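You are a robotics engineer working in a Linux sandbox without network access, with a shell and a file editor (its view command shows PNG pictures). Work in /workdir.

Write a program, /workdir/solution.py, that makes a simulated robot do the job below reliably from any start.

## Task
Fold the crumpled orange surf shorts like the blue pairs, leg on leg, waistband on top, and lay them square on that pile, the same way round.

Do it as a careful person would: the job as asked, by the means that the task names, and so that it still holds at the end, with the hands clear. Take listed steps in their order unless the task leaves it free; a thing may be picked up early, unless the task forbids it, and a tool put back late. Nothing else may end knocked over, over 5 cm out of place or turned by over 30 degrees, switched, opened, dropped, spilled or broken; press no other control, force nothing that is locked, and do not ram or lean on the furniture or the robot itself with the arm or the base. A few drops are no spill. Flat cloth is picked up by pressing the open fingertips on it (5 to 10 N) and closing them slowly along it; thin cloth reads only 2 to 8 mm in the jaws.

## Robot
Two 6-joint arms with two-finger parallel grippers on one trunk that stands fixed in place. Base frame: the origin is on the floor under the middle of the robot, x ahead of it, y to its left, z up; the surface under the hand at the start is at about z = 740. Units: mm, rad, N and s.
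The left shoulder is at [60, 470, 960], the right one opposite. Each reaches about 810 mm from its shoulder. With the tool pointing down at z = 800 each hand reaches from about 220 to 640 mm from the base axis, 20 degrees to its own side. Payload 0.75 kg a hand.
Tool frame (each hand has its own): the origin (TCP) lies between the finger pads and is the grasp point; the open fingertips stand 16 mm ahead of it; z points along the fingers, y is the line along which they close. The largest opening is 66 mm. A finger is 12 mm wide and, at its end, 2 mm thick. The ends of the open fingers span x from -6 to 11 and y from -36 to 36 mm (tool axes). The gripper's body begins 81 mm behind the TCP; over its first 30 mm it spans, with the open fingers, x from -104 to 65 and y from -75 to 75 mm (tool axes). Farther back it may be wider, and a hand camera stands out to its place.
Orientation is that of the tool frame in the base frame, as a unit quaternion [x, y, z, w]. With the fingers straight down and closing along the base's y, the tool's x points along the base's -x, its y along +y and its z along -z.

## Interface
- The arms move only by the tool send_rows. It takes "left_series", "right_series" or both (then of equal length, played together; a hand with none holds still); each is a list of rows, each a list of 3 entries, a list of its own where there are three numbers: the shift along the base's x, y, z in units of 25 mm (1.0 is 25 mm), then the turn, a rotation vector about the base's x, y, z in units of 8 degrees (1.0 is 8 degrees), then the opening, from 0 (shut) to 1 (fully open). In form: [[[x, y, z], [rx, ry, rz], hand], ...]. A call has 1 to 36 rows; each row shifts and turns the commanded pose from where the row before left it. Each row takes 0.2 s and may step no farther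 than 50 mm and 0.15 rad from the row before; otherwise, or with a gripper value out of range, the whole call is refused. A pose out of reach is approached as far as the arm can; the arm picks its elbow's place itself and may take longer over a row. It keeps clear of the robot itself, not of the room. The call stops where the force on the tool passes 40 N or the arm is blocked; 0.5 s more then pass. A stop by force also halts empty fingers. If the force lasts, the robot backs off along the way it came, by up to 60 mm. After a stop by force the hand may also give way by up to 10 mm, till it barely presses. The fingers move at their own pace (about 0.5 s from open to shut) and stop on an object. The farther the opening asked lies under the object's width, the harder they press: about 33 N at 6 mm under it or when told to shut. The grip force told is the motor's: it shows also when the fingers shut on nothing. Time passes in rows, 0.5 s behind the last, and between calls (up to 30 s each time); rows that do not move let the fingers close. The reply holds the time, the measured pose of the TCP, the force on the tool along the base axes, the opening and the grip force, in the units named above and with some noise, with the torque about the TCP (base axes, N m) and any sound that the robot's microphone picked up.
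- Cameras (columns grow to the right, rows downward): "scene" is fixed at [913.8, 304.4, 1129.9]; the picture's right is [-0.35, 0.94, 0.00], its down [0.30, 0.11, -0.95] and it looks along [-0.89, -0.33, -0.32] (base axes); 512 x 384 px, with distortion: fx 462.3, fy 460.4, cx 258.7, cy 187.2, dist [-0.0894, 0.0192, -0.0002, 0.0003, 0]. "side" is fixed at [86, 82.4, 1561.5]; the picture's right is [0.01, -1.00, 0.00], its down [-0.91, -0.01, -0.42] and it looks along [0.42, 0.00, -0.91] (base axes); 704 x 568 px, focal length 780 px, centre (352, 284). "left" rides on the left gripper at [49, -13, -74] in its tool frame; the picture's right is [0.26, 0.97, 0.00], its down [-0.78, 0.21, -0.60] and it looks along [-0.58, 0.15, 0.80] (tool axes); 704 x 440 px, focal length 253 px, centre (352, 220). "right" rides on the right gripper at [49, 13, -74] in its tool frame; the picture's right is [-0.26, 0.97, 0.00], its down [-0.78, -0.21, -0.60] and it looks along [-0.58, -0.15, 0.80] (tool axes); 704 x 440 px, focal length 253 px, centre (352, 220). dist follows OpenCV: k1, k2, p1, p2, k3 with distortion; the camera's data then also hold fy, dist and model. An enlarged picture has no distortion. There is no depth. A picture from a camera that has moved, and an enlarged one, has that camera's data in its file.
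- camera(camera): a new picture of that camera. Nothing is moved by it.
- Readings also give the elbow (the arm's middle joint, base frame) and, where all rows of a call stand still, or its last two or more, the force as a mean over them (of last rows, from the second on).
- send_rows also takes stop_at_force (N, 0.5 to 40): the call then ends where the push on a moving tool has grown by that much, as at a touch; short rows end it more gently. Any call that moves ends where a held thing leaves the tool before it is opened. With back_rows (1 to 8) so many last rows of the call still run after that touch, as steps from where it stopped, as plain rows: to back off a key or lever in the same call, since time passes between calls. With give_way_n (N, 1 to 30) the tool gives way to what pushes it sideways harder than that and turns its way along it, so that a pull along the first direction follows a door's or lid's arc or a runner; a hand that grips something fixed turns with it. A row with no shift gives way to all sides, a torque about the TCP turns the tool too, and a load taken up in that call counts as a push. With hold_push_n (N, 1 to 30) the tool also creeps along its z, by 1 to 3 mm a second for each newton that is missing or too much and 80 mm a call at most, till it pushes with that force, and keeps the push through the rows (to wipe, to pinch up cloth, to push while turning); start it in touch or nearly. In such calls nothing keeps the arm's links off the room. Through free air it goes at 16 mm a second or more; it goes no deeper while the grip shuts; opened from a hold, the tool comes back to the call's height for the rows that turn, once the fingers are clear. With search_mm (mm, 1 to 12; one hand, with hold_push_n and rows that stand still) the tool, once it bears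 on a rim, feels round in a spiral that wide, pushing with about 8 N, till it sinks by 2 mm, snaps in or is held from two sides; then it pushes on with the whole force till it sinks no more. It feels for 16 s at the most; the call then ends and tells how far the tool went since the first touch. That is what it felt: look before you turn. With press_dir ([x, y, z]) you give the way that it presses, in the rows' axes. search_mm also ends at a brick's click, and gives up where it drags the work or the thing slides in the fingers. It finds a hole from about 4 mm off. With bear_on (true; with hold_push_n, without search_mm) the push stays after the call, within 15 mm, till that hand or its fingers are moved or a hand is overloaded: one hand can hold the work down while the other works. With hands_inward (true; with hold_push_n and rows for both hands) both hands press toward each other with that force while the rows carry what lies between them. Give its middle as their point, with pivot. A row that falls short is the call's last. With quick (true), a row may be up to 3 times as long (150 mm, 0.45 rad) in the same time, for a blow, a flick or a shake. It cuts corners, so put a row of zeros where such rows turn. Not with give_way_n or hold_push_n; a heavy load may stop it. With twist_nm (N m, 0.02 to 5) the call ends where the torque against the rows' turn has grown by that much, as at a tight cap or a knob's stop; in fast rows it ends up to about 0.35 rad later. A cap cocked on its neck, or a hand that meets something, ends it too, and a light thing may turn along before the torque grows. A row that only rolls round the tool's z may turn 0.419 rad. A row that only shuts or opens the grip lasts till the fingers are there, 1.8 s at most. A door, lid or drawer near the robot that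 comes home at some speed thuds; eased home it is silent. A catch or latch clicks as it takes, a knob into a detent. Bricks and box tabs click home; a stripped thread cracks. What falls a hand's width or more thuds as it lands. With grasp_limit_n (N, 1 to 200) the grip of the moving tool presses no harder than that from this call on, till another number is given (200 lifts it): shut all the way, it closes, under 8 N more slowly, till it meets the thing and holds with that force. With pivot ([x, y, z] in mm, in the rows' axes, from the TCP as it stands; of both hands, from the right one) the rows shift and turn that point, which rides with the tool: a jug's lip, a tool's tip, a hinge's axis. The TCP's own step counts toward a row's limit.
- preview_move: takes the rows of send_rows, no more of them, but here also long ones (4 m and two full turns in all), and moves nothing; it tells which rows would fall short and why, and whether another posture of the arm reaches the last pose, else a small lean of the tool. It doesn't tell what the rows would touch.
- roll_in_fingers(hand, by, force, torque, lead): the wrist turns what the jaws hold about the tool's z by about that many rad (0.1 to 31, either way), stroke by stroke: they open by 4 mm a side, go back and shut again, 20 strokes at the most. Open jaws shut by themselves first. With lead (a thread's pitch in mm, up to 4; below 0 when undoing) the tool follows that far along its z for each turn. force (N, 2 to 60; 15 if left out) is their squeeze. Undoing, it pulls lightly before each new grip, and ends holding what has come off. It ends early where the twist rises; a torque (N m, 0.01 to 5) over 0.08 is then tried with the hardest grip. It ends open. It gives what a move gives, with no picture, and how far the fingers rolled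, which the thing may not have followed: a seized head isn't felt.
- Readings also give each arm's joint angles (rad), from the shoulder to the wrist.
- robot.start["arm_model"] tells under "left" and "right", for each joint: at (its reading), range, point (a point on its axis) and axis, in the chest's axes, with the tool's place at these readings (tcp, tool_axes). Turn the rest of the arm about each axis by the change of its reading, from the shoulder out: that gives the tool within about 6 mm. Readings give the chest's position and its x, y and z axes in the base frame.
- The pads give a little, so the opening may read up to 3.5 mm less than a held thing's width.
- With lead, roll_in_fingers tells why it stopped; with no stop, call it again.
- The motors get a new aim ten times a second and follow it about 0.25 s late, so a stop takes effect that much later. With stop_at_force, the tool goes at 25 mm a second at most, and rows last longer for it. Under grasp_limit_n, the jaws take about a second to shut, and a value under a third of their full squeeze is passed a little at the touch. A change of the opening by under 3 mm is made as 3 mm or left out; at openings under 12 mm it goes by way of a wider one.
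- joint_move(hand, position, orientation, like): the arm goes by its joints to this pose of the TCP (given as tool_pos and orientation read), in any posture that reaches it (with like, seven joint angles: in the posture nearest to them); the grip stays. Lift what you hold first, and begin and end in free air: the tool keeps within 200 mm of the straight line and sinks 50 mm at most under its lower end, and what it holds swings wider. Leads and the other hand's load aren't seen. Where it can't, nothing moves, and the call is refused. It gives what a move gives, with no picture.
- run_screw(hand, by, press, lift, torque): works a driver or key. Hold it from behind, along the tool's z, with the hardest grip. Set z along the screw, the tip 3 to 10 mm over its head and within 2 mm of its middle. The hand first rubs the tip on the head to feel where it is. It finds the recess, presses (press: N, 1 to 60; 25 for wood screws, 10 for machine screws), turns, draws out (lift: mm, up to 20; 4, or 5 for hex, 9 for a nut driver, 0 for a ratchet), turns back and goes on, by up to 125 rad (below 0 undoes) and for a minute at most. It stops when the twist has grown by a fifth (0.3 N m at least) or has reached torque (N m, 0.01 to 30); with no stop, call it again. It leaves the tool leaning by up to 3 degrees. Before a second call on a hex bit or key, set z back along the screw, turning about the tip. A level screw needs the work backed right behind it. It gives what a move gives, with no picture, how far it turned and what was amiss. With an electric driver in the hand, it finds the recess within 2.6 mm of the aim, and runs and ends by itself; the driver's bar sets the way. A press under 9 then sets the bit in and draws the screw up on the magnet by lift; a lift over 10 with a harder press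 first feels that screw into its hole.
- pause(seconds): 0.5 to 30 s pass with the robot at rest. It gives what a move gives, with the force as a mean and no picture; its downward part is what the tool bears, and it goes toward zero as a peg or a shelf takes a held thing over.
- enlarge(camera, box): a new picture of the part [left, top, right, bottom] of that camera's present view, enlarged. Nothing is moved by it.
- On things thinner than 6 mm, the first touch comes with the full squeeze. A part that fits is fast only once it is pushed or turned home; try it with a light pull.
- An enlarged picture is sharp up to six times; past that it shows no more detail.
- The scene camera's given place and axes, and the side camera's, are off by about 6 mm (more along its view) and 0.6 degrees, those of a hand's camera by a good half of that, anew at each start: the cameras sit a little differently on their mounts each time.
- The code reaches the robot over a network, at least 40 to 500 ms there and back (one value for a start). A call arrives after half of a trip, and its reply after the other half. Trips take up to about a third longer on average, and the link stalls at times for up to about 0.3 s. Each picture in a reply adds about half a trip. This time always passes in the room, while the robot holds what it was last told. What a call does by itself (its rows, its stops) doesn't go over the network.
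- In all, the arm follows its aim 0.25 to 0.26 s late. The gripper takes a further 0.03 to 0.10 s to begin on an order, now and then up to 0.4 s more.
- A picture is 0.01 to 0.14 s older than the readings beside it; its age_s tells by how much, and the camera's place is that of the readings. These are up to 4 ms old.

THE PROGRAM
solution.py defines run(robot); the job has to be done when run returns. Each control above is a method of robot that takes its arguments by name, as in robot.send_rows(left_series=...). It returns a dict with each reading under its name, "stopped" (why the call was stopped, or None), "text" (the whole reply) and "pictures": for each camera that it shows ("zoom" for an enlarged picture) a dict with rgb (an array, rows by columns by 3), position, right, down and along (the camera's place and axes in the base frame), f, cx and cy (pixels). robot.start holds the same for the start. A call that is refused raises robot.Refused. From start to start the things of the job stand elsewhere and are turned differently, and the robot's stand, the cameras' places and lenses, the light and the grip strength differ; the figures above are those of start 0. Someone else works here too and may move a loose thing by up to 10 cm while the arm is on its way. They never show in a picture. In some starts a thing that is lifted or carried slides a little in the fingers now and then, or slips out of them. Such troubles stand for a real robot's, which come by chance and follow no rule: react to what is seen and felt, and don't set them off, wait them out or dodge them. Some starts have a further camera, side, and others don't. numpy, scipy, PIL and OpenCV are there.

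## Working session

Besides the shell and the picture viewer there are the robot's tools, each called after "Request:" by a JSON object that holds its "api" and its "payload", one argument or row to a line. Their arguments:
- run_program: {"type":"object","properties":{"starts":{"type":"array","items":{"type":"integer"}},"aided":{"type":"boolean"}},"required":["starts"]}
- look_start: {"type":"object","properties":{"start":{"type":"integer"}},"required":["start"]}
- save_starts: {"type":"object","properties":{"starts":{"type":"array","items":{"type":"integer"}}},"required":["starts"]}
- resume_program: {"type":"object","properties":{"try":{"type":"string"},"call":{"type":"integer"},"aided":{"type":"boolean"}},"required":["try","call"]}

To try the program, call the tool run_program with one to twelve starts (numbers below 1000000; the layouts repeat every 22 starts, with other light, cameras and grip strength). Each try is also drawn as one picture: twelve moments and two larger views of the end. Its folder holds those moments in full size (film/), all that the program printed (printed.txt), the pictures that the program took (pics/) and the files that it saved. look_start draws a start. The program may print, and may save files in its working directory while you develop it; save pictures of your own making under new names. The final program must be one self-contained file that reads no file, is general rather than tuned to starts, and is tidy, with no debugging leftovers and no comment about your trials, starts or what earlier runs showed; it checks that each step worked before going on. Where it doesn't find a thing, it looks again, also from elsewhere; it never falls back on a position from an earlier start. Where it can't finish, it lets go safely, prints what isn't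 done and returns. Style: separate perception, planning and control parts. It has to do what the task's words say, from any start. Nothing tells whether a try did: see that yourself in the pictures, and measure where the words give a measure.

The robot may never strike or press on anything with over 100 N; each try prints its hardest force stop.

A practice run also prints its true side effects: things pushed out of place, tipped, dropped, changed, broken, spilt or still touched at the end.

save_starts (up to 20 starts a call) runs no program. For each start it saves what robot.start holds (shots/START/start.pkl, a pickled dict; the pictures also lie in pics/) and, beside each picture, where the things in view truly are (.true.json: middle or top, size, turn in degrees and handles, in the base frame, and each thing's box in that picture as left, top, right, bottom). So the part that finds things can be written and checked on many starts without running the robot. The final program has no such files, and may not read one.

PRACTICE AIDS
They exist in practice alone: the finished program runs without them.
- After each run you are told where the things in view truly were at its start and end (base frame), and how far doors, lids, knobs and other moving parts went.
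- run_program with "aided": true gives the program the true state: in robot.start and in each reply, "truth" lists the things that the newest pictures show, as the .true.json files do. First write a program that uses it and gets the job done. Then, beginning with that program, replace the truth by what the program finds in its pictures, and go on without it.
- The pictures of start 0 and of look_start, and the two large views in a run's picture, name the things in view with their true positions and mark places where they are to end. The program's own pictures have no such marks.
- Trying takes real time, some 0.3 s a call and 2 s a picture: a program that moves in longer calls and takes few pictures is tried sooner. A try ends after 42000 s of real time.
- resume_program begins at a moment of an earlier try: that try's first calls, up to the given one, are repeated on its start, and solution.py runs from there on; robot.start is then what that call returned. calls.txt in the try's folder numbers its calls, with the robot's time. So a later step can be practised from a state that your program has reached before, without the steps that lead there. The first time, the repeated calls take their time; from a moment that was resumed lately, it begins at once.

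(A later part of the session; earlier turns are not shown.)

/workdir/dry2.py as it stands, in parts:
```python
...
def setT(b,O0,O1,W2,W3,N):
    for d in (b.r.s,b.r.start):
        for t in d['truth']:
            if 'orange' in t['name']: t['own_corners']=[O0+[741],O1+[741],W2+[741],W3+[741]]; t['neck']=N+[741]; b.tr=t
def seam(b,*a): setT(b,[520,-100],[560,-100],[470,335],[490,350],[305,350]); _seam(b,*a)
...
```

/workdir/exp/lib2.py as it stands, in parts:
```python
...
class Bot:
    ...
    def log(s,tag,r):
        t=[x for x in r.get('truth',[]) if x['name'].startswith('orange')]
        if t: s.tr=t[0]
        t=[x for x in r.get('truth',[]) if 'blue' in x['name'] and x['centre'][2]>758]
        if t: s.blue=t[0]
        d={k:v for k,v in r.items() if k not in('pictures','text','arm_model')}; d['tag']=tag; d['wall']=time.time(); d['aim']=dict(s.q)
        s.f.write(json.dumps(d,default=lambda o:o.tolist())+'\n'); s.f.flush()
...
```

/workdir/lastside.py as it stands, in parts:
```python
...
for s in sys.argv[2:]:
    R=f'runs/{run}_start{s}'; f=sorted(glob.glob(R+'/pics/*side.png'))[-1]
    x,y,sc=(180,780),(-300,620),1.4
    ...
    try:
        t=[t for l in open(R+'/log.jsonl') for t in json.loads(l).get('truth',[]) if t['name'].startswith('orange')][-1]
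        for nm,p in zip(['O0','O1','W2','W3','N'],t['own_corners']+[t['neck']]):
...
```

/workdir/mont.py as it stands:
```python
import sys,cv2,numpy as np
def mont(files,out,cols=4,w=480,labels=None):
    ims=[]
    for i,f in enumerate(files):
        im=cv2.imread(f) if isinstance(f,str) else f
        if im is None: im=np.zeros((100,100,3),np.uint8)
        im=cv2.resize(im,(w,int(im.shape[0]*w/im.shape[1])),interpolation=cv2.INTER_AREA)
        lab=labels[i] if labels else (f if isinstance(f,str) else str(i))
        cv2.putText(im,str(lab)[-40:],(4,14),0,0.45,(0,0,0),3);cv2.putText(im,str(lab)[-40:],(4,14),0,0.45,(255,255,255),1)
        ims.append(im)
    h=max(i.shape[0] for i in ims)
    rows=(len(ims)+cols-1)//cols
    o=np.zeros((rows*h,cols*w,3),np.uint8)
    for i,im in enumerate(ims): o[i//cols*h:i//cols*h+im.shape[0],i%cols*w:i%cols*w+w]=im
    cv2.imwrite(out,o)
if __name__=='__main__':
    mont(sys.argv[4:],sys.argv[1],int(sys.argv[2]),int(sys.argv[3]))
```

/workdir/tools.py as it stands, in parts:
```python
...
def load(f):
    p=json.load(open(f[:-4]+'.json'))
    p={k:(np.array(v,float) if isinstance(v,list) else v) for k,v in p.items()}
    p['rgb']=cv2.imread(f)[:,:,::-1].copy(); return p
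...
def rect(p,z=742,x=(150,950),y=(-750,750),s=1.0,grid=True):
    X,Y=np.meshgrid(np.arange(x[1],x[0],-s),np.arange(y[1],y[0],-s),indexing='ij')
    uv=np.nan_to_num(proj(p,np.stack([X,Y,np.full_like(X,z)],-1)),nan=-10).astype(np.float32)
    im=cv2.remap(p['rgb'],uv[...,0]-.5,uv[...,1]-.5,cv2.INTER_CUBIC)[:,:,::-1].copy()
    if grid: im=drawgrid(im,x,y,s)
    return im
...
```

Request:
{"api": "run_program", "payload": {
  "starts": [0,17,14,3,7,12,21,15,13,16,19,11],
  "aided": true
}}

```text
start 0: the program ran to its end; ended at 66 s after 45 calls; force stops 0; side effects: none; picture: runs/008_start0/film.png
truly, at the start (base frame, mm): orange surf shorts middle [443.0, 123.0, 767.0], its own corners (two of the hem, then the upper outer ends) [[492.0, 92.0, 741.0], [467.0, 214.0, 741.0], [479.0, 158.0, 753.0], [531.0, 136.0, 741.0]], the middle of its top edge [446.0, 265.0, 773.0], 24% lying open; folded blue shorts middle [436.0, -410.0, 764.0], turned -89.0 degrees; folded blue shorts middle [428.0, -413.0, 748.0], turned -91.0 degrees
truly, at the end (base frame, mm): orange surf shorts middle [430.0, 144.0, 752.0], its own corners (two of the hem, then the upper outer ends) [[557.0, -37.0, 750.0], [559.0, -19.0, 741.0], [442.0, 353.0, 745.0], [413.0, 366.0, 759.0]], the middle of its top edge [257.0, 318.0, 749.0], 45% lying open; folded blue shorts middle [436.0, -410.0, 764.0], turned -89.0 degrees; folded blue shorts middle [428.0, -413.0, 748.0], turned -91.0 degrees
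variant 0
pinch 5.8 [8.3, 2.1]; pinch 24.3 [3.2, 7.7]; far [442. 354. 750.] [559. -23. 741.] [302. 327. 847.]; fold [323.2  51.5 746. ] [561.   83.8 746. ] 98;   PLAN pinch0 right reach 577 q4 -74.0 -1.0 q5 8.0 82.0 q6 -81.0 -4.0
pinch t=46.5 n=10 dt=1.9 op=65.8,65.8 right hand out of reach, approached as far as the arm can: row 3 (row 3: joint 2 at its end (1 is at the shoulder); short by 5.0 m
pinch+ t=48.0 n=6 dt=1.5 op=49.0,49.3 right hand out of reach, approached as far as the arm can: row 1 (row 1: joint 2 at its end (1 is at the shoulder); short by 13.0 
pinch++ t=49.6 n=5 dt=1.6 op=33.8,32.2 right hand out of reach, approached as far as the arm can: row 1 (row 1: joint 2 at its end (1 is at the shoulder); short by 15.0  stopped in row 2 (left hand): the held thing left the tool; the commanded pose is now the measured one
pinch 49.6 [33.8, 32.2]; lay t=59.6 n=20 dt=4.5 op=33.9,31.7 left hand out of reach, approached as far as the arm can: row 15 (row 15: joint 2 at its end (1 is at the shoulder); short by 12.0
lay+ t=60.9 n=3 dt=1.3 op=33.9,31.7 left hand out of reach, approached as far as the arm can: row 3 (row 3: joint 2 at its end (1 is at the shoulder); short by 10.0 m
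END 65.5 [436.0, -410.0, 764.0] [557. -37. 750.] [559. -19. 741.] [442. 353. 745.] [413. 366. 759.] [257. 318. 749.]

start 17: the program ran to its end; ended at 73 s after 42 calls; force stops 0; side effects: none; picture: runs/008_start17/film.png
truly, at the start (base frame, mm): orange surf shorts middle [437.0, 127.0, 767.0], its own corners (two of the hem, then the upper outer ends) [[483.0, 91.0, 741.0], [472.0, 215.0, 741.0], [477.0, 157.0, 753.0], [526.0, 129.0, 741.0]], the middle of its top edge [457.0, 268.0, 773.0], 24% lying open; folded blue shorts middle [436.0, -310.0, 764.0], turned -89.0 degrees; folded blue shorts middle [428.0, -313.0, 748.0], turned -91.0 degrees
truly, at the end (base frame, mm): orange surf shorts middle [419.0, -168.0, 767.0], its own corners (two of the hem, then the upper outer ends) [[390.0, -413.0, 782.0], [429.0, -11.0, 742.0], [598.0, -15.0, 746.0], [557.0, -277.0, 790.0]], the middle of its top edge [535.0, -115.0, 799.0], 43% lying open; folded blue shorts middle [436.0, -310.0, 764.0], turned -89.0 degrees; folded blue shorts middle [428.0, -313.0, 748.0], turned -91.0 degrees
variant 1
pinch 6.3 [8.4, 5.9]; pinch 27.1 [4.7, 4.3]; far [399. 346. 751.] [494. 123. 741.] [284. 335. 879.]; fold [352.3  42.2 766. ] [591.9  29.5 766. ] 87; pinch 54.2 [7.4, 5.9]; END 71.2 [436.0, -310.0, 764.0] [ 390. -413.  782.] [429. -11. 742.] [598. -15. 746.] [ 557. -277.  790.] [ 535. -115.  799.]

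start 14: the program ran to its end; ended at 69 s after 50 calls; force stops 0; side effects: none; picture: runs/008_start14/film.png
truly, at the start (base frame, mm): orange surf shorts middle [448.0, 134.0, 767.0], its own corners (two of the hem, then the upper outer ends) [[486.0, 90.0, 741.0], [499.0, 214.0, 741.0], [494.0, 156.0, 753.0], [536.0, 120.0, 741.0]], the middle of its top edge [495.0, 269.0, 773.0], 24% lying open; shallow washing basket middle [770.0, 550.0, 775.0], turned -90.0 degrees
truly, at the end (base frame, mm): orange surf shorts middle [410.0, 254.0, 753.0], its own corners (two of the hem, then the upper outer ends) [[622.0, 79.0, 744.0], [576.0, 210.0, 741.0], [436.0, 424.0, 769.0], [427.0, 454.0, 761.0]], the middle of its top edge [308.0, 425.0, 743.0], 45% lying open; folded blue shorts middle [436.0, -410.0, 764.0], turned -89.0 degrees; folded blue shorts middle [428.0, -413.0, 748.0], turned -91.0 degrees
41. 315. 899.];   PLAN over right reach 604 q4 -0.0 0.0 q5 -4.0 81.0 q6 -35.0 -17.0
over t=37.6 n=13 dt=4.1 op=6.4,4.5 right hand out of reach, approached as far as the arm can: row 11 (row 11: joint 2 at its end (1 is at the shoulder); short by 13.
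fold [386.  157.3 743. ] [621. 206. 743.] 102;   PLAN pinch0 right reach 684 q4 -0.0 0.0 q5 5.0 83.0 q6 -3.0 0.0
pinch0 t=45.6 n=12 dt=3.9 op=66.1,65.5 right hand out of reach, approached as far as the arm can: row 10 (row 10: joint 2 at its end (1 is at the shoulder); short by 42.
  PLAN pinch0+ right reach 684 q4 0.0 5.0 q5 7.0 7.0 q6 0.0 5.0
pinch0+ t=46.5 n=3 dt=0.9 op=66.1,65.5 right hand out of reach, approached as far as the arm can: row 1 (row 1: joint 2 at its end (1 is at the shoulder); short by 39.0 
  PLAN pinch right reach 694 q4 -0.0 5.0 q5 7.0 7.0 q6 -0.0 4.0
pinch t=48.0 n=11 dt=1.5 op=66.1,65.5 right hand out of reach, approached as far as the arm can: row 1 (row 1: joint 2 at its end (1 is at the shoulder); short by 46.0 
  PLAN pinch+ right reach 694 q4 -0.0 4.0 q5 7.0 7.0 q6 -0.0 3.0
pinch+ t=48.9 n=10 dt=0.9 op=66.1,65.5 right hand out of reach, approached as far as the arm can: row 1 (row 1: joint 2 at its end (1 is at the shoulder); short by 37.0 
  PLAN pinch++ right reach 694 q4 -0.0 3.0 q5 7.0 7.0 q6 -0.0 3.0
pinch++ t=50.4 n=9 dt=1.5 op=61.9,61.6 right hand out of reach, approached as far as the arm can: row 1 (row 1: joint 2 at its end (1 is at the shoulder); short by 36.0 
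pinch 50.4 [61.9, 61.6];   PLAN carry right reach 698 q4 -0.0 32.0 q5 1.0 103.0 q6 -102.0 25.0
carry t=51.4 n=30 dt=1.0 op=61.9,61.6 right hand out of reach, approached as far as the arm can: row 1 (row 1: joint 2 at its end (1 is at the shoulder); short by 16.0 
  PLAN carry+ right reach 698 q4 -27.0 4.0 q5 -1.0 103.0 q6 -102.0 -8.0
carry+ t=52.4 n=27 dt=1.0 op=61.9,61.6 right hand out of reach, approached as far as the arm can: row 1 (row 1: joint 2 at its end (1 is at the shoulder); short by 20.0 
  PLAN carry++ right reach 592 q4 0.0 104.0 q5 0.0 103.0 q6 -102.0 95.0
lay t=62.1 n=19 dt=4.3 op=61.9,61.6 left hand out of reach, approached as far as the arm can: row 15 (row 15: joint 2 at its end (1 is at the shoulder); short by 13.0
lay+ t=63.4 n=3 dt=1.3 op=61.9,61.6 left hand out of reach, approached as far as the arm can: row 3 (row 3: joint 2 at its end (1 is at the shoulder); short by 11.0 m
END 68.0 [436.0, -410.0, 764.0] [622.  79. 744.] [576. 210. 741.] [436. 424. 769.] [427. 454. 761.] [308. 425. 743.]

start 3: the program ran to its end; ended at 36 s after 26 calls; force stops 0; side effects: none; picture: runs/008_start3/film.png
truly, at the start (base frame, mm): orange surf shorts middle [474.0, 66.0, 767.0], its own corners (two of the hem, then the upper outer ends) [[513.0, 24.0, 741.0], [522.0, 148.0, 741.0], [519.0, 90.0, 753.0], [562.0, 54.0, 741.0]], the middle of its top edge [516.0, 203.0, 773.0], 24% lying open; folded blue shorts middle [436.0, -360.0, 764.0], turned -89.0 degrees; folded blue shorts middle [428.0, -363.0, 748.0], turned -91.0 degrees
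truly, at the end (base frame, mm): orange surf shorts middle [363.0, 143.0, 753.0], its own corners (two of the hem, then the upper outer ends) [[489.0, -93.0, 741.0], [490.0, 104.0, 741.0], [359.0, 211.0, 748.0], [461.0, 337.0, 766.0]], the middle of its top edge [314.0, 320.0, 759.0], 48% lying open; folded blue shorts middle [436.0, -360.0, 764.0], turned -89.0 degrees; folded blue shorts middle [428.0, -363.0, 748.0], turned -91.0 degrees
variant 3
pinch 5.0 [10.9, 6.2]; fold [299.3  41.5 759. ] [537.3  10.  759. ] 82; pinch0 t=17.8 n=10 dt=2.3 op=65.8,65.5 stopped in row 7 (left hand): the arm was blocked (arm near the other arm); the commanded pose is now the measured one
pinch t=19.2 n=13 dt=1.4 op=65.8,65.5 right hand out of reach, approached as far as the arm can: row 3 (row 3: the arm would meet the other arm; short by 14.0 mm and 0.
pinch+ t=20.0 n=9 dt=0.8 op=65.8,65.5 left hand out of reach, approached as far as the arm can: row 1 (row 1: the arm would meet the other arm; short by 20.0 mm and 0.0 right hand out of reach, approached as far as the arm can: row 1 (row 1: the arm would meet the other arm; short by 31.0 mm and 0.
pinch++ t=20.8 n=8 dt=0.8 op=60.8,60.5 left hand out of reach, approached as far as the arm can: row 1 (row 1: the arm would meet the other arm; short by 24.0 mm and 0.0 right hand out of reach, approached as far as the arm can: row 1 (row 1: the arm would meet the other arm; short by 31.0 mm and 0. stopped in row 1 (left hand): the arm was blocked (arm near the other arm); the commanded pose is now the measured one
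pinch 20.8 [60.8, 60.5]; END 35.2 [436.0, -360.0, 764.0] [489. -93. 741.] [490. 104. 741.] [359. 211. 748.] [461. 337. 766.] [314. 320. 759.]

start 7: the program ran to its end; ended at 40 s after 27 calls; force stops 0; side effects: none; picture: runs/008_start7/film.png
truly, at the start (base frame, mm): orange surf shorts middle [488.0, 18.0, 767.0], its own corners (two of the hem, then the upper outer ends) [[536.0, -14.0, 741.0], [515.0, 108.0, 741.0], [525.0, 51.0, 753.0], [576.0, 28.0, 741.0]], the middle of its top edge [496.0, 160.0, 773.0], 24% lying open; folded blue shorts middle [436.0, -410.0, 764.0], turned -89.0 degrees; folded blue shorts middle [428.0, -413.0, 748.0], turned -91.0 degrees
truly, at the end (base frame, mm): orange surf shorts middle [355.0, 119.0, 753.0], its own corners (two of the hem, then the upper outer ends) [[487.0, -128.0, 749.0], [478.0, 81.0, 741.0], [361.0, 197.0, 741.0], [460.0, 323.0, 768.0]], the middle of its top edge [302.0, 302.0, 743.0], 48% lying open; folded blue shorts middle [436.0, -410.0, 764.0], turned -89.0 degrees; folded blue shorts middle [428.0, -413.0, 748.0], turned -91.0 degrees
variant 4
pinch 5.5 [8.6, 6.7]; fold [288.9  23.4 743. ] [527.   -6.7 743. ] 83; pinch0 t=20.2 n=10 dt=3.3 op=65.9,66.0 left hand out of reach, approached as far as the arm can: row 7 (row 7: the arm would meet the other arm; short by 12.0 mm and 0.0 right hand out of reach, approached as far as the arm can: row 7 (row 7: the arm would meet the other arm; short by 25.0 mm and 0.
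pinch0+ t=21.1 n=3 dt=0.9 op=65.9,66.0 left hand out of reach, approached as far as the arm can: row 1 (row 1: the arm would meet the other arm; short by 35.0 mm and 0.0 right hand out of reach, approached as far as the arm can: row 1 (row 1: the arm would meet the other arm; short by 34.0 mm and 0. stopped in row 1 (left hand): the arm was blocked (hand on the other arm); the commanded pose is now the measured one
pinch t=22.7 n=12 dt=1.6 op=65.9,66.0 left hand out of reach, approached as far as the arm can: row 1 (row 1: the arm would meet the other arm; short by 35.0 mm and 0.0 right hand out of reach, approached as far as the arm can: row 1 (row 1: the arm would meet the other arm; short by 29.0 mm and 0.
pinch+ t=23.6 n=10 dt=0.9 op=65.9,66.0 left hand out of reach, approached as far as the arm can: row 1 (row 1: the arm would meet the other arm; short by 32.0 mm and 0.0 right hand out of reach, approached as far as the arm can: row 1 (row 1: the arm would meet the other arm; short by 30.0 mm and 0. stopped in row 1 (left hand): the arm was blocked (hand on the other arm); the commanded pose is now the measured one
pinch 23.6 [65.9, 66.0]; carry t=24.6 n=24 dt=1.0 op=65.9,66.0 right hand out of reach, approached as far as the arm can: row 1 (row 1: the arm would meet the other arm; short by 11.0 mm and 0.
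lay t=34.5 n=20 dt=5.2 op=65.9,66.0 left hand out of reach, approached as far as the arm can: row 19 (row 19: joint 2 at its end (1 is at the shoulder); short by 3.0 
END 38.9 [436.0, -410.0, 764.0] [ 487. -128.  749.] [478.  81. 741.] [361. 197. 741.] [460. 323. 768.] [302. 302. 743.]

start 12: the program ran to its end; ended at 44 s after 28 calls; force stops 0; side effects: none; picture: runs/008_start12/film.png
truly, at the start (base frame, mm): orange surf shorts middle [491.0, 3.0, 767.0], its own corners (two of the hem, then the upper outer ends) [[534.0, -34.0, 741.0], [529.0, 90.0, 741.0], [532.0, 32.0, 753.0], [580.0, 2.0, 741.0]], the middle of its top edge [517.0, 144.0, 773.0], 24% lying open; folded blue shorts middle [436.0, -410.0, 764.0], turned -89.0 degrees; folded blue shorts middle [428.0, -413.0, 748.0], turned -91.0 degrees
truly, at the end (base frame, mm): orange surf shorts middle [431.0, 98.0, 751.0], its own corners (two of the hem, then the upper outer ends) [[518.0, -59.0, 741.0], [598.0, -40.0, 742.0], [465.0, 248.0, 753.0], [453.0, 294.0, 784.0]], the middle of its top edge [314.0, 272.0, 769.0], 45% lying open; folded blue shorts middle [436.0, -410.0, 764.0], turned -89.0 degrees; folded blue shorts middle [428.0, -413.0, 748.0], turned -91.0 degrees
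variant 5
pinch 5.8 [6.9, 6.2]; fold [341.6  -5.5 769. ] [581.5  -0.7 769. ] 91; pinch0 t=20.9 n=10 dt=3.6 op=65.8,65.5 left hand out of reach, approached as far as the arm can: row 6 (row 6: the arm would meet the other arm; short by 31.0 mm and 0.0 right hand out of reach, approached as far as the arm can: row 6 (row 6: the arm would meet the other arm; short by 16.0 mm and 0.
pinch0+ t=21.8 n=4 dt=0.9 op=65.8,65.5 left hand out of reach, approached as far as the arm can: row 1 (row 1: the arm would meet the other arm; short by 36.0 mm and 0.0 right hand out of reach, approached as far as the arm can: row 1 (row 1: the arm would meet the other arm; short by 32.0 mm and 0. stopped in row 1 (left hand): the arm was blocked (arm near the other arm); the commanded pose is now the measured one
pinch t=23.6 n=13 dt=1.8 op=65.8,65.5 left hand out of reach, approached as far as the arm can: row 1 (row 1: the arm would meet the other arm; short by 34.0 mm and 0.0
pinch+ t=24.5 n=11 dt=0.9 op=65.8,65.5 left hand out of reach, approached as far as the arm can: row 1 (row 1: the arm would meet the other arm; short by 42.0 mm and 0.0
pinch++ t=26.1 n=10 dt=1.6 op=62.8,62.6 left hand out of reach, approached as far as the arm can: row 1 (row 1: the arm would meet the other arm; short by 17.0 mm and 0.0
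pinch 26.1 [62.8, 62.6]; lay t=36.7 n=19 dt=4.6 op=62.8,62.6 left hand out of reach, approached as far as the arm can: row 15 (row 15: joint 2 at its end (1 is at the shoulder); short by 12.0
lay+ t=38.2 n=3 dt=1.5 op=62.8,62.6 left hand out of reach, approached as far as the arm can: row 3 (row 3: joint 2 at its end (1 is at the shoulder); short by 9.0 mm
END 43.0 [436.0, -410.0, 764.0] [518. -59. 741.] [598. -40. 742.] [465. 248. 753.] [453. 294. 784.] [314. 272. 769.]

start 21: the program ran to its end; ended at 57 s after 38 calls; force stops 0; side effects: none; picture: runs/008_start21/film.png
truly, at the start (base frame, mm): orange surf shorts middle [482.0, 81.0, 767.0], its own corners (two of the hem, then the upper outer ends) [[515.0, 34.0, 741.0], [541.0, 155.0, 741.0], [529.0, 99.0, 753.0], [568.0, 58.0, 741.0]], the middle of its top edge [542.0, 210.0, 773.0], 24% lying open; folded blue shorts middle [436.0, -360.0, 764.0], turned -89.0 degrees; folded blue shorts middle [428.0, -363.0, 748.0], turned -91.0 degrees
truly, at the end (base frame, mm): orange surf shorts middle [419.0, -275.0, 783.0], its own corners (two of the hem, then the upper outer ends) [[344.0, -501.0, 774.0], [436.0, -140.0, 744.0], [511.0, -239.0, 773.0], [624.0, -297.0, 748.0]], the middle of its top edge [532.0, -138.0, 753.0], 35% lying open; folded blue shorts middle [436.0, -360.0, 764.0], turned -89.0 degrees; folded blue shorts middle [428.0, -363.0, 748.0], turned -91.0 degrees
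variant 6
pinch 5.1 [7.9, 4.0]; half [323. 100. 766.] [477.  71. 752.] [479.  84. 785.] [447.3  61.2 752. ]; pinch 21.8 [2.2]; fold [335.3 225.1 746. ] [250.1   0.7 746. ] -21; pinch 42.4 [6.5, 2.2]; END 56.1 [436.0, -360.0, 764.0] [ 344. -501.  774.] [ 436. -140.  744.] [ 511. -239.  773.] [ 624. -297.  748.] [ 532. -138.  753.]

start 15: the program ran to its end; ended at 62 s after 45 calls; force stops 0; side effects: none; picture: runs/008_start15/film.png
truly, at the start (base frame, mm): orange surf shorts middle [465.0, 72.0, 767.0], its own corners (two of the hem, then the upper outer ends) [[511.0, 37.0, 741.0], [497.0, 160.0, 741.0], [504.0, 103.0, 753.0], [554.0, 77.0, 741.0]], the middle of its top edge [481.0, 213.0, 773.0], 24% lying open; folded blue shorts middle [436.0, -410.0, 764.0], turned -89.0 degrees; folded blue shorts middle [428.0, -413.0, 748.0], turned -91.0 degrees
truly, at the end (base frame, mm): orange surf shorts middle [471.0, 75.0, 756.0], its own corners (two of the hem, then the upper outer ends) [[219.0, -29.0, 706.0], [427.0, 139.0, 741.0], [565.0, 35.0, 745.0], [594.0, 157.0, 742.0]], the middle of its top edge [616.0, 124.0, 778.0], 30% lying open; folded blue shorts middle [436.0, -410.0, 764.0], turned -89.0 degrees; folded blue shorts middle [428.0, -413.0, 748.0], turned -91.0 degrees
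variant 7
pinch 5.4 [13.6, 7.8]; half [323. 107. 776.] [400.  51. 764.] [471. 119. 770.] [369.8  42.6 764. ]; pinch 21.6 [14.6]; up t=23.2 n=18 dt=1.6 op=8.2,9.6 left hand out of reach, approached as far as the arm can: row 2 (row 2: the arm can't take that pose from this posture; short by 4
up+ t=24.4 n=15 dt=1.2 op=8.2,9.4 left hand out of reach, approached as far as the arm can: row 1 (row 1: the arm can't take that pose from this posture; short by 3
up++ t=25.2 n=12 dt=0.8 op=8.4,9.0 left hand out of reach, approached as far as the arm can: row 1 (row 1: the arm can't take that pose from this posture; short by 4
gap t=28.5 n=15 dt=3.3 op=8.4,4.0 right hand out of reach, approached as far as the arm can: row 10 (row 10: the arm is stretched; short by 9.0 mm and 0.017 rad)
fold [429.3 331.2 778. ] [238.9 185.1 778. ] -53; pinch0 t=42.5 n=15 dt=4.2 op=65.8,65.8 right hand out of reach, approached as far as the arm can: row 15 (row 15: the arm would meet the robot's body; short by 33.0 mm a
pinch t=43.6 n=10 dt=1.1 op=65.8,66.0 right hand out of reach, approached as far as the arm can: row 1 (row 1: the arm would meet the robot's body; short by 35.0 mm and
pinch+ t=44.5 n=8 dt=0.9 op=65.8,66.0 right hand out of reach, approached as far as the arm can: row 1 (row 1: the arm would meet the robot's body; short by 41.0 mm and
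pinch++ t=45.8 n=7 dt=1.3 op=58.0,57.8 right hand out of reach, approached as far as the arm can: row 1 (row 1: the arm would meet the robot's body; short by 39.0 mm and
pinch 45.8 [58.0, 57.8]; lay t=55.3 n=20 dt=3.5 op=57.8,58.0 left hand out of reach, approached as far as the arm can: row 13 (row 13: joint 2 at its end (1 is at the shoulder); short by 6.0 
lay+ t=56.5 n=7 dt=1.2 op=57.8,58.0 left hand out of reach, approached as far as the arm can: row 3 (row 3: joint 2 at its end (1 is at the shoulder); short by 14.0 m
lay++ t=57.7 n=4 dt=1.2 op=57.8,58.0 left hand out of reach, approached as far as the arm can: row 3 (row 3: joint 2 at its end (1 is at the shoulder); short by 3.0 mm
END 61.4 [436.0, -410.0, 764.0] [219. -29. 706.] [427. 139. 741.] [565.  35. 745.] [594. 157. 742.] [616. 124. 778.]

start 13: the program ran to its end; ended at 61 s after 36 calls; force stops 0; side effects: none; picture: runs/008_start13/film.png
truly, at the start (base frame, mm): orange surf shorts middle [498.0, 135.0, 767.0], its own corners (two of the hem, then the upper outer ends) [[531.0, 88.0, 741.0], [556.0, 210.0, 741.0], [545.0, 153.0, 753.0], [584.0, 112.0, 741.0]], the middle of its top edge [557.0, 265.0, 774.0], 24% lying open; folded blue shorts middle [486.0, -360.0, 764.0], turned -89.0 degrees; folded blue shorts middle [478.0, -363.0, 748.0], turned -91.0 degrees
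truly, at the end (base frame, mm): orange surf shorts middle [475.0, -202.0, 780.0], its own corners (two of the hem, then the upper outer ends) [[481.0, -120.0, 742.0], [361.0, -234.0, 780.0], [529.0, -169.0, 775.0], [527.0, -40.0, 743.0]], the middle of its top edge [496.0, -119.0, 760.0], 26% lying open; folded blue shorts middle [486.0, -360.0, 764.0], turned -89.0 degrees; folded blue shorts middle [478.0, -363.0, 748.0], turned -91.0 degrees
variant 8
pinch 6.5 [8.7, 5.3]; half [340. 126. 783.] [391.  45. 756.] [492. 118. 776.] [359.7  43.4 756. ]; pinch 24.6 [6.5]; up t=25.9 n=19 dt=1.3 op=7.2,3.4 left hand out of reach, approached as far as the arm can: row 3 (row 3: the arm can't take that pose from this posture; short by 1
up+ t=27.4 n=15 dt=1.5 op=7.2,3.4 left hand out of reach, approached as far as the arm can: row 1 (row 1: the arm can't take that pose from this posture; short by 3
rel t=42.3 n=12 dt=3.2 op=66.1,66.1 right hand out of reach, approached as far as the arm can: row 12 (row 12: the arm is stretched; short by 6.0 mm and 0.017 rad)
slide [316.3 127.5 763. ] -51; pinch 50.6 [1.9];   PLAN rel left reach 599 q4 0.0 0.0 q5 88.0 105.0 q6 -2.0 5.0
END 60.0 [486.0, -360.0, 764.0] [ 481. -120.  742.] [ 361. -234.  780.] [ 529. -169.  775.] [527. -40. 743.] [ 496. -119.  760.]

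start 16: the program crashed; ended at 49 s after 33 calls; force stops 0; side effects: none; picture: runs/008_start16/film.png
truly, at the start (base frame, mm): orange surf shorts middle [455.0, 94.0, 767.0], its own corners (two of the hem, then the upper outer ends) [[507.0, 70.0, 741.0], [468.0, 187.0, 741.0], [487.0, 133.0, 753.0], [541.0, 117.0, 741.0]], the middle of its top edge [441.0, 236.0, 773.0], 24% lying open; folded blue shorts middle [436.0, -410.0, 764.0], turned -89.0 degrees; folded blue shorts middle [428.0, -413.0, 748.0], turned -91.0 degrees
truly, at the end (base frame, mm): orange surf shorts middle [461.0, 55.0, 759.0], its own corners (two of the hem, then the upper outer ends) [[427.0, -54.0, 742.0], [429.0, 152.0, 744.0], [513.0, 43.0, 749.0], [554.0, 80.0, 741.0]], the middle of its top edge [594.0, 125.0, 757.0], 26% lying open; folded blue shorts middle [436.0, -410.0, 764.0], turned -89.0 degrees
variant 9
pinch 4.8 [7.8, 8.3]; half [333. 116. 766.] [402.  47. 749.] [489. 123. 776.] [371.3  40.9 749. ]; pinch 21.3 [4.1]; up t=22.7 n=18 dt=1.4 op=6.9,3.6 left hand out of reach, approached as far as the arm can: row 3 (row 3: the arm can't take that pose from this posture; short by 2
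up+ t=23.6 n=15 dt=0.9 op=6.9,3.6 left hand out of reach, approached as far as the arm can: row 1 (row 1: the arm can't take that pose from this posture; short by 3
up++ t=26.6 n=12 dt=3.0 op=6.9,3.6 right hand out of reach, approached as far as the arm can: row 10 (row 10: the arm is stretched; short by 7.0 mm and 0.017 rad)
fold [394.2 285.  757. ] [228.7 111.2 757. ] -44; pinch 43.9 [0.0, 0.0]; carry t=49.2 n=26 dt=5.3 op=0.0,0.0 right hand out of reach, approached as far as the arm can: row 23 (row 23: the arm is stretched; short by 41.0 mm and 0.122 rad)
Traceback (most recent call last):
  File "solution.py", line 231, in run
    if k==9: r1(b,f,a,*B,F=True); half(b,'fold'); place(b,'turn',True,True)
                                                  ~~~~~^^^^^^^^^^^^^^^^^^^^
  File "solution.py", line 195, in place
    b.path([(5,two(P(m+e*30,890),a+90,d,-90,yr)),(4,two(P(m+e*40,1080),a+90,d,-90,yr)),(1,at(310,1090,H[0])),(3,{})],'carry',reach=592); b.cam('scene','side')
    ~~~~~~^^^^^^^^^^^^^^^^^^^^^^^^^^^^^^^^^^^^^^^^^^^^^^^^^^^^^^^^^^^^^^^^^^^^^^^^^^^^^^^^^^^^^^^^^^^^^^^^^^^^^^^^^^^^^^^^^^^^^^^^^^^^^
  File "solution.py", line 102, in path
    if tries and j<len(segs) and (benign or not s.last['stopped']): return s.path(segs[j:],tag+'+',tries-1,reach,**kw)
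                                                                           ~~~~~~^^^^^^^^^^^^^^^^^^^^^^^^^^^^^^^^^^^^^
  File "solution.py", line 84, in path
    steps=s.plan(segs,reach); hands=list(steps[0][1])
  File "solution.py", line 73, in plan
    n=max(n,*[int(np.ceil(np.linalg.norm(end[h][:3]-cur[h][:3])/48)) for h in hands],*[int(np.ceil(abs(end[h][3]-cur[h][3])/8.3)) for h in hands])
TypeError: 'int' object is not iterable

start 19: the program ran to its end; ended at 48 s after 33 calls; force stops 0; side effects: none; picture: runs/008_start19/film.png
truly, at the start (base frame, mm): orange surf shorts middle [452.0, 200.0, 767.0], its own corners (two of the hem, then the upper outer ends) [[504.0, 173.0, 741.0], [469.0, 293.0, 741.0], [486.0, 237.0, 753.0], [539.0, 219.0, 741.0]], the middle of its top edge [445.0, 342.0, 773.0], 24% lying open; folded blue shorts middle [436.0, -310.0, 764.0], turned -89.0 degrees; folded blue shorts middle [428.0, -313.0, 748.0], turned -91.0 degrees
truly, at the end (base frame, mm): orange surf shorts middle [511.0, -78.0, 766.0], its own corners (two of the hem, then the upper outer ends) [[618.0, -134.0, 741.0], [532.0, 43.0, 742.0], [608.0, 20.0, 794.0], [315.0, -59.0, 764.0]], the middle of its top edge [423.0, -13.0, 759.0], 27% lying open; folded blue shorts middle [436.0, -310.0, 764.0], turned -89.0 degrees; folded blue shorts middle [428.0, -313.0, 748.0], turned -91.0 degrees
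variant 10
pinch 6.0 [8.2, 6.1]; rel t=19.3 n=12 dt=2.0 op=33.2,65.9 left hand out of reach, approached as far as the arm can: row 5 (row 5: the arm can't take that pose from this posture; short by 3
pinch 27.1 [3.4]; pinch 34.5 [1.7]; up t=37.8 n=16 dt=3.3 op=0.0,1.5 stopped in row 11 (left hand): the held thing left the tool; the commanded pose is now the measured one

start 11: the program ran to its end; ended at 52 s after 34 calls; force stops 0; side effects: none; picture: runs/008_start11/film.png
truly, at the start (base frame, mm): orange surf shorts middle [469.0, 63.0, 767.0], its own corners (two of the hem, then the upper outer ends) [[505.0, 19.0, 741.0], [520.0, 143.0, 741.0], [514.0, 85.0, 753.0], [556.0, 48.0, 741.0]], the middle of its top edge [516.0, 198.0, 773.0], 24% lying open; folded blue shorts middle [436.0, -410.0, 764.0], turned -89.0 degrees; folded blue shorts middle [428.0, -413.0, 748.0], turned -91.0 degrees
truly, at the end (base frame, mm): orange surf shorts middle [471.0, 115.0, 754.0], its own corners (two of the hem, then the upper outer ends) [[545.0, -59.0, 753.0], [544.0, 187.0, 741.0], [435.0, 64.0, 745.0], [572.0, -17.0, 746.0]], the middle of its top edge [588.0, 141.0, 749.0], 31% lying open; folded blue shorts middle [436.0, -410.0, 764.0], turned -89.0 degrees; folded blue shorts middle [428.0, -413.0, 748.0], turned -91.0 degrees
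variant 11
pinch 5.6 [8.4, 5.3]; half [333. 111. 766.] [479. 108. 745.] [487. 107. 780.] [450.7  93.8 745. ]; pinch 22.1 [10.3]; slide [312.8  49.5 749. ] -36; pinch 42.8 [0.0]; END 51.3 [436.0, -410.0, 764.0] [545. -59. 753.] [544. 187. 741.] [435.  64. 745.] [572. -17. 746.] [588. 141. 749.]
```

```bash
cd /workdir && cat > seq.py <<'E'
"""seq.py RUN start... : all side (rectified) and scene pictures of the tries in a row"""
import sys
from tools import *
run=sys.argv[1]; ims=[]; labs=[]; cols=int(sys.argv[2]); cams=sys.argv[3].split(',')
for s in sys.argv[4:]:
    R=f'runs/{run}_start{s}'
    for f in sorted(glob.glob(R+'/pics/*.png')):
        n=f.split('/')[-1][:-4]
        if n.startswith('000') or n[4:] not in cams: continue
        im=cv2.imread(f); ims.append(cv2.resize(im,(480,372),interpolation=cv2.INTER_AREA)); labs.append(s+' '+n)
    while len(ims)%cols: ims.append(np.zeros((372,480,3),np.uint8)); labs.append('')
mont(ims,'tmp/m1.png',cols,min(480,1900//cols),labs)
E
python seq.py 008 5 side,scene 0 17
```

```text
(no output)
```

View /workdir/tmp/m1.png

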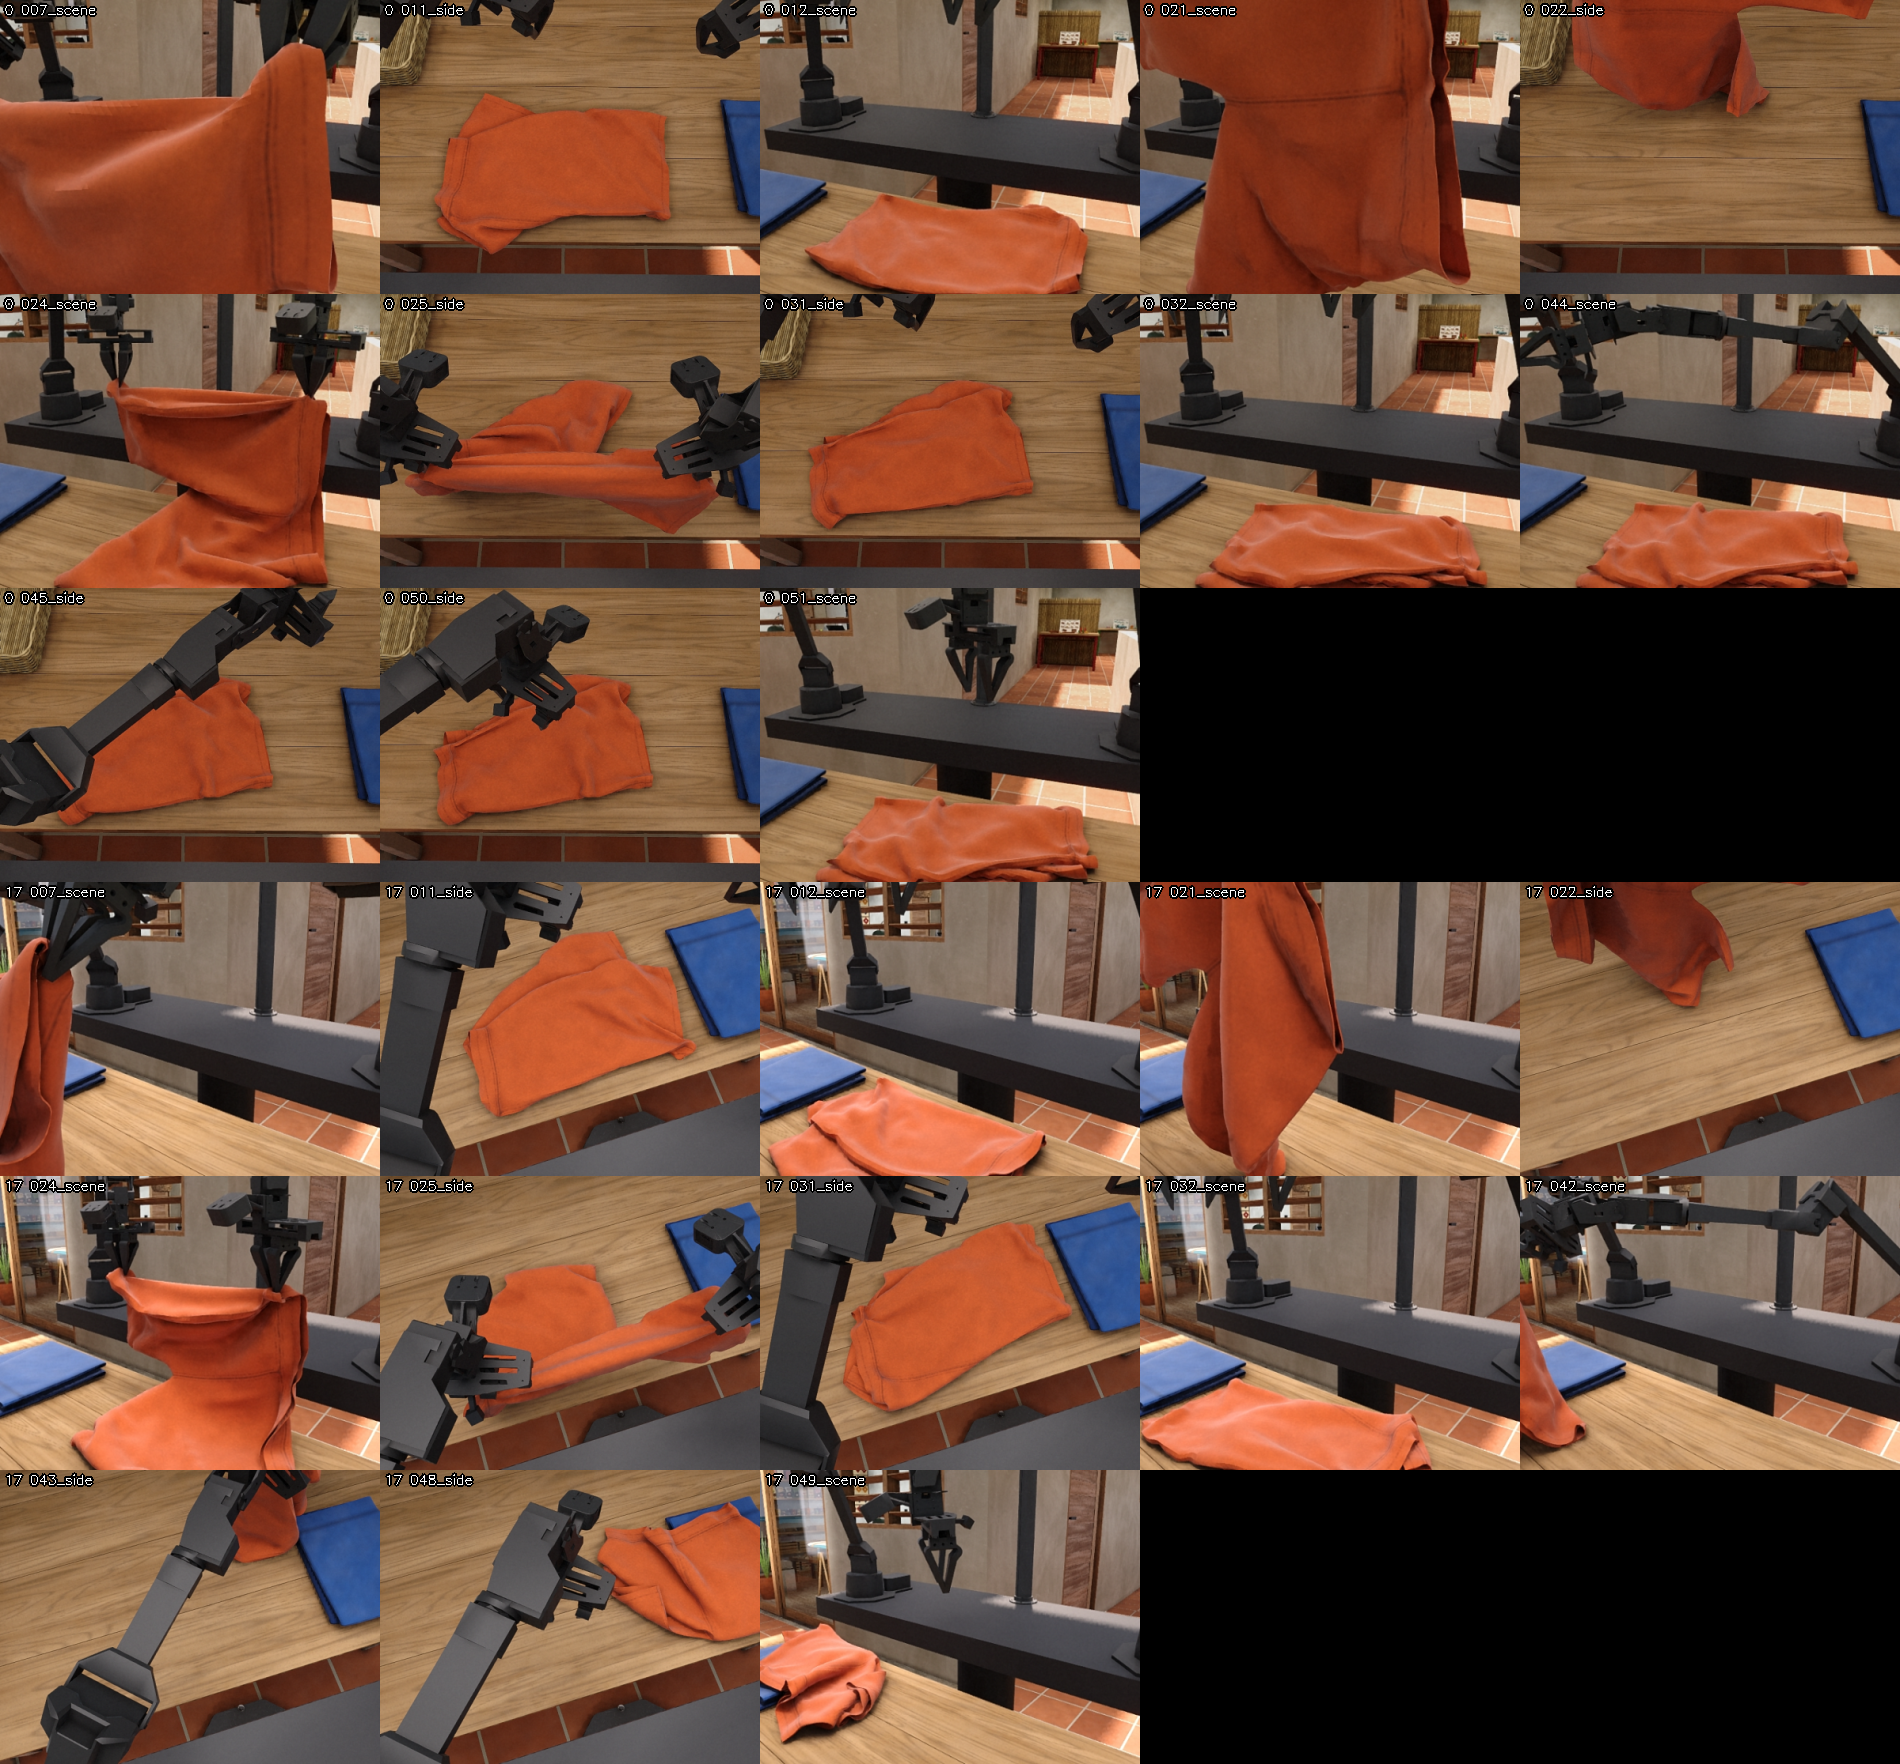

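```bash
cd /workdir && python mont.py tmp/m1.png 2 800 runs/008_start0/pics/021_scene.png runs/008_start17/pics/021_scene.png runs/008_start0/pics/024_scene.png runs/008_start17/pics/024_scene.png
```

```text
(no output)
```

View /workdir/tmp/m1.png

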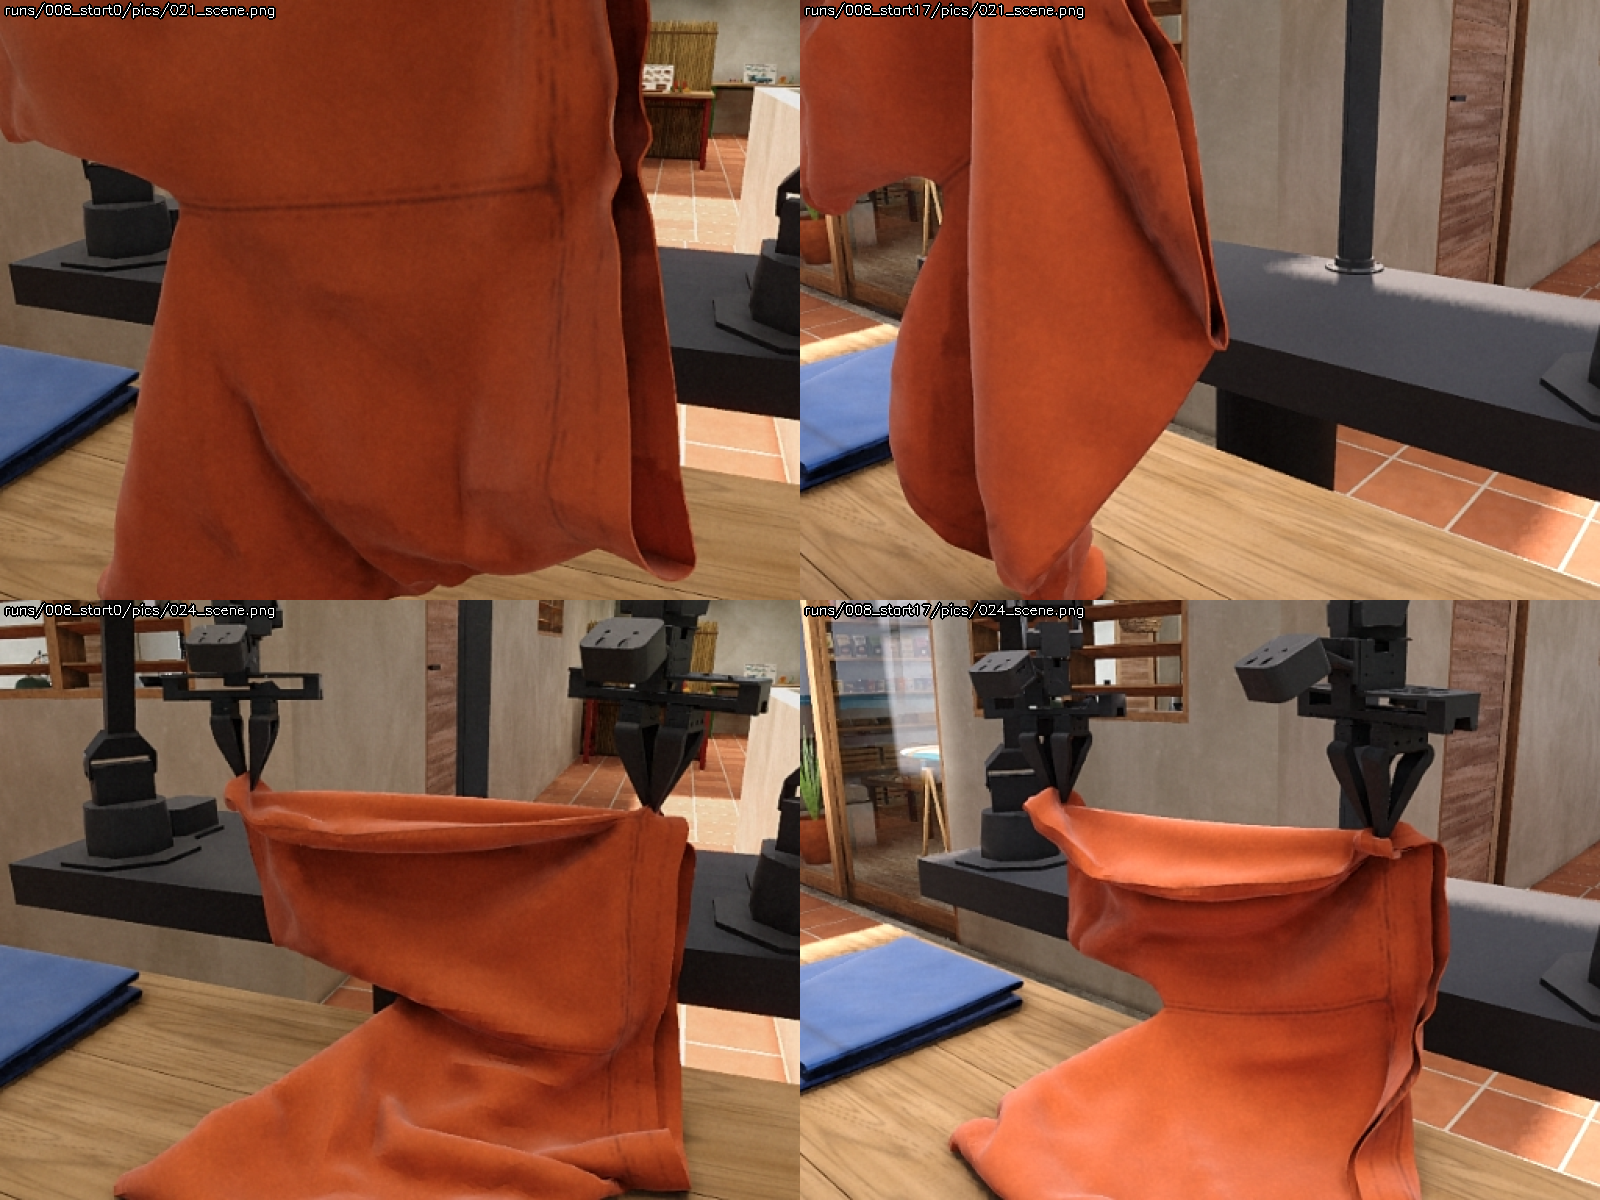

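```bash
cd /workdir && cat > rs.py <<'E'
"""rs.py RUN cols start[:i,j]... : rectified side pictures with the true corners"""
import sys
from tools import *
run=sys.argv[1]; cols=int(sys.argv[2]); ims=[];labs=[]
x,y,sc=(180,720),(-330,480),1.7
for a in sys.argv[3:]:
    s,*sel=a.split(':'); R=f'runs/{run}_start{s}'; F=sorted(glob.glob(R+'/pics/*side.png'))[1:]
    T=[d for d in map(json.loads,open(R+'/log.jsonl')) if d['tag']=='cam side']
    for i in ([int(k) for k in sel[0].split(',')] if sel else range(len(F))):
        if i>=len(F): continue
        im=rect(load(F[i]),748,x,y,sc)
        for t in T[i].get('truth',[]):
            if t['name'].startswith('orange'):
                for nm,p in zip(['O0','O1','W2','W3','N'],t['own_corners']+[t['neck']]):
                    u=(int((y[1]-p[1])/sc),int((x[1]-p[0])/sc)); cv2.circle(im,u,3,(255,255,0),1); cv2.putText(im,nm,(u[0]+4,u[1]),0,.35,(255,255,0),1)
        ims.append(im); labs.append(s+' '+F[i][-12:-9])
mont(ims,'tmp/m1.png',cols,ims[0].shape[1],labs)
E
python rs.py 008 4 0:0,3 17:0,3 14:0,3 3:0 7:0 12:0 21:0,3 15:0 13:0 16:0 19:0,1 11:0,3
```

```text
(no output)
```

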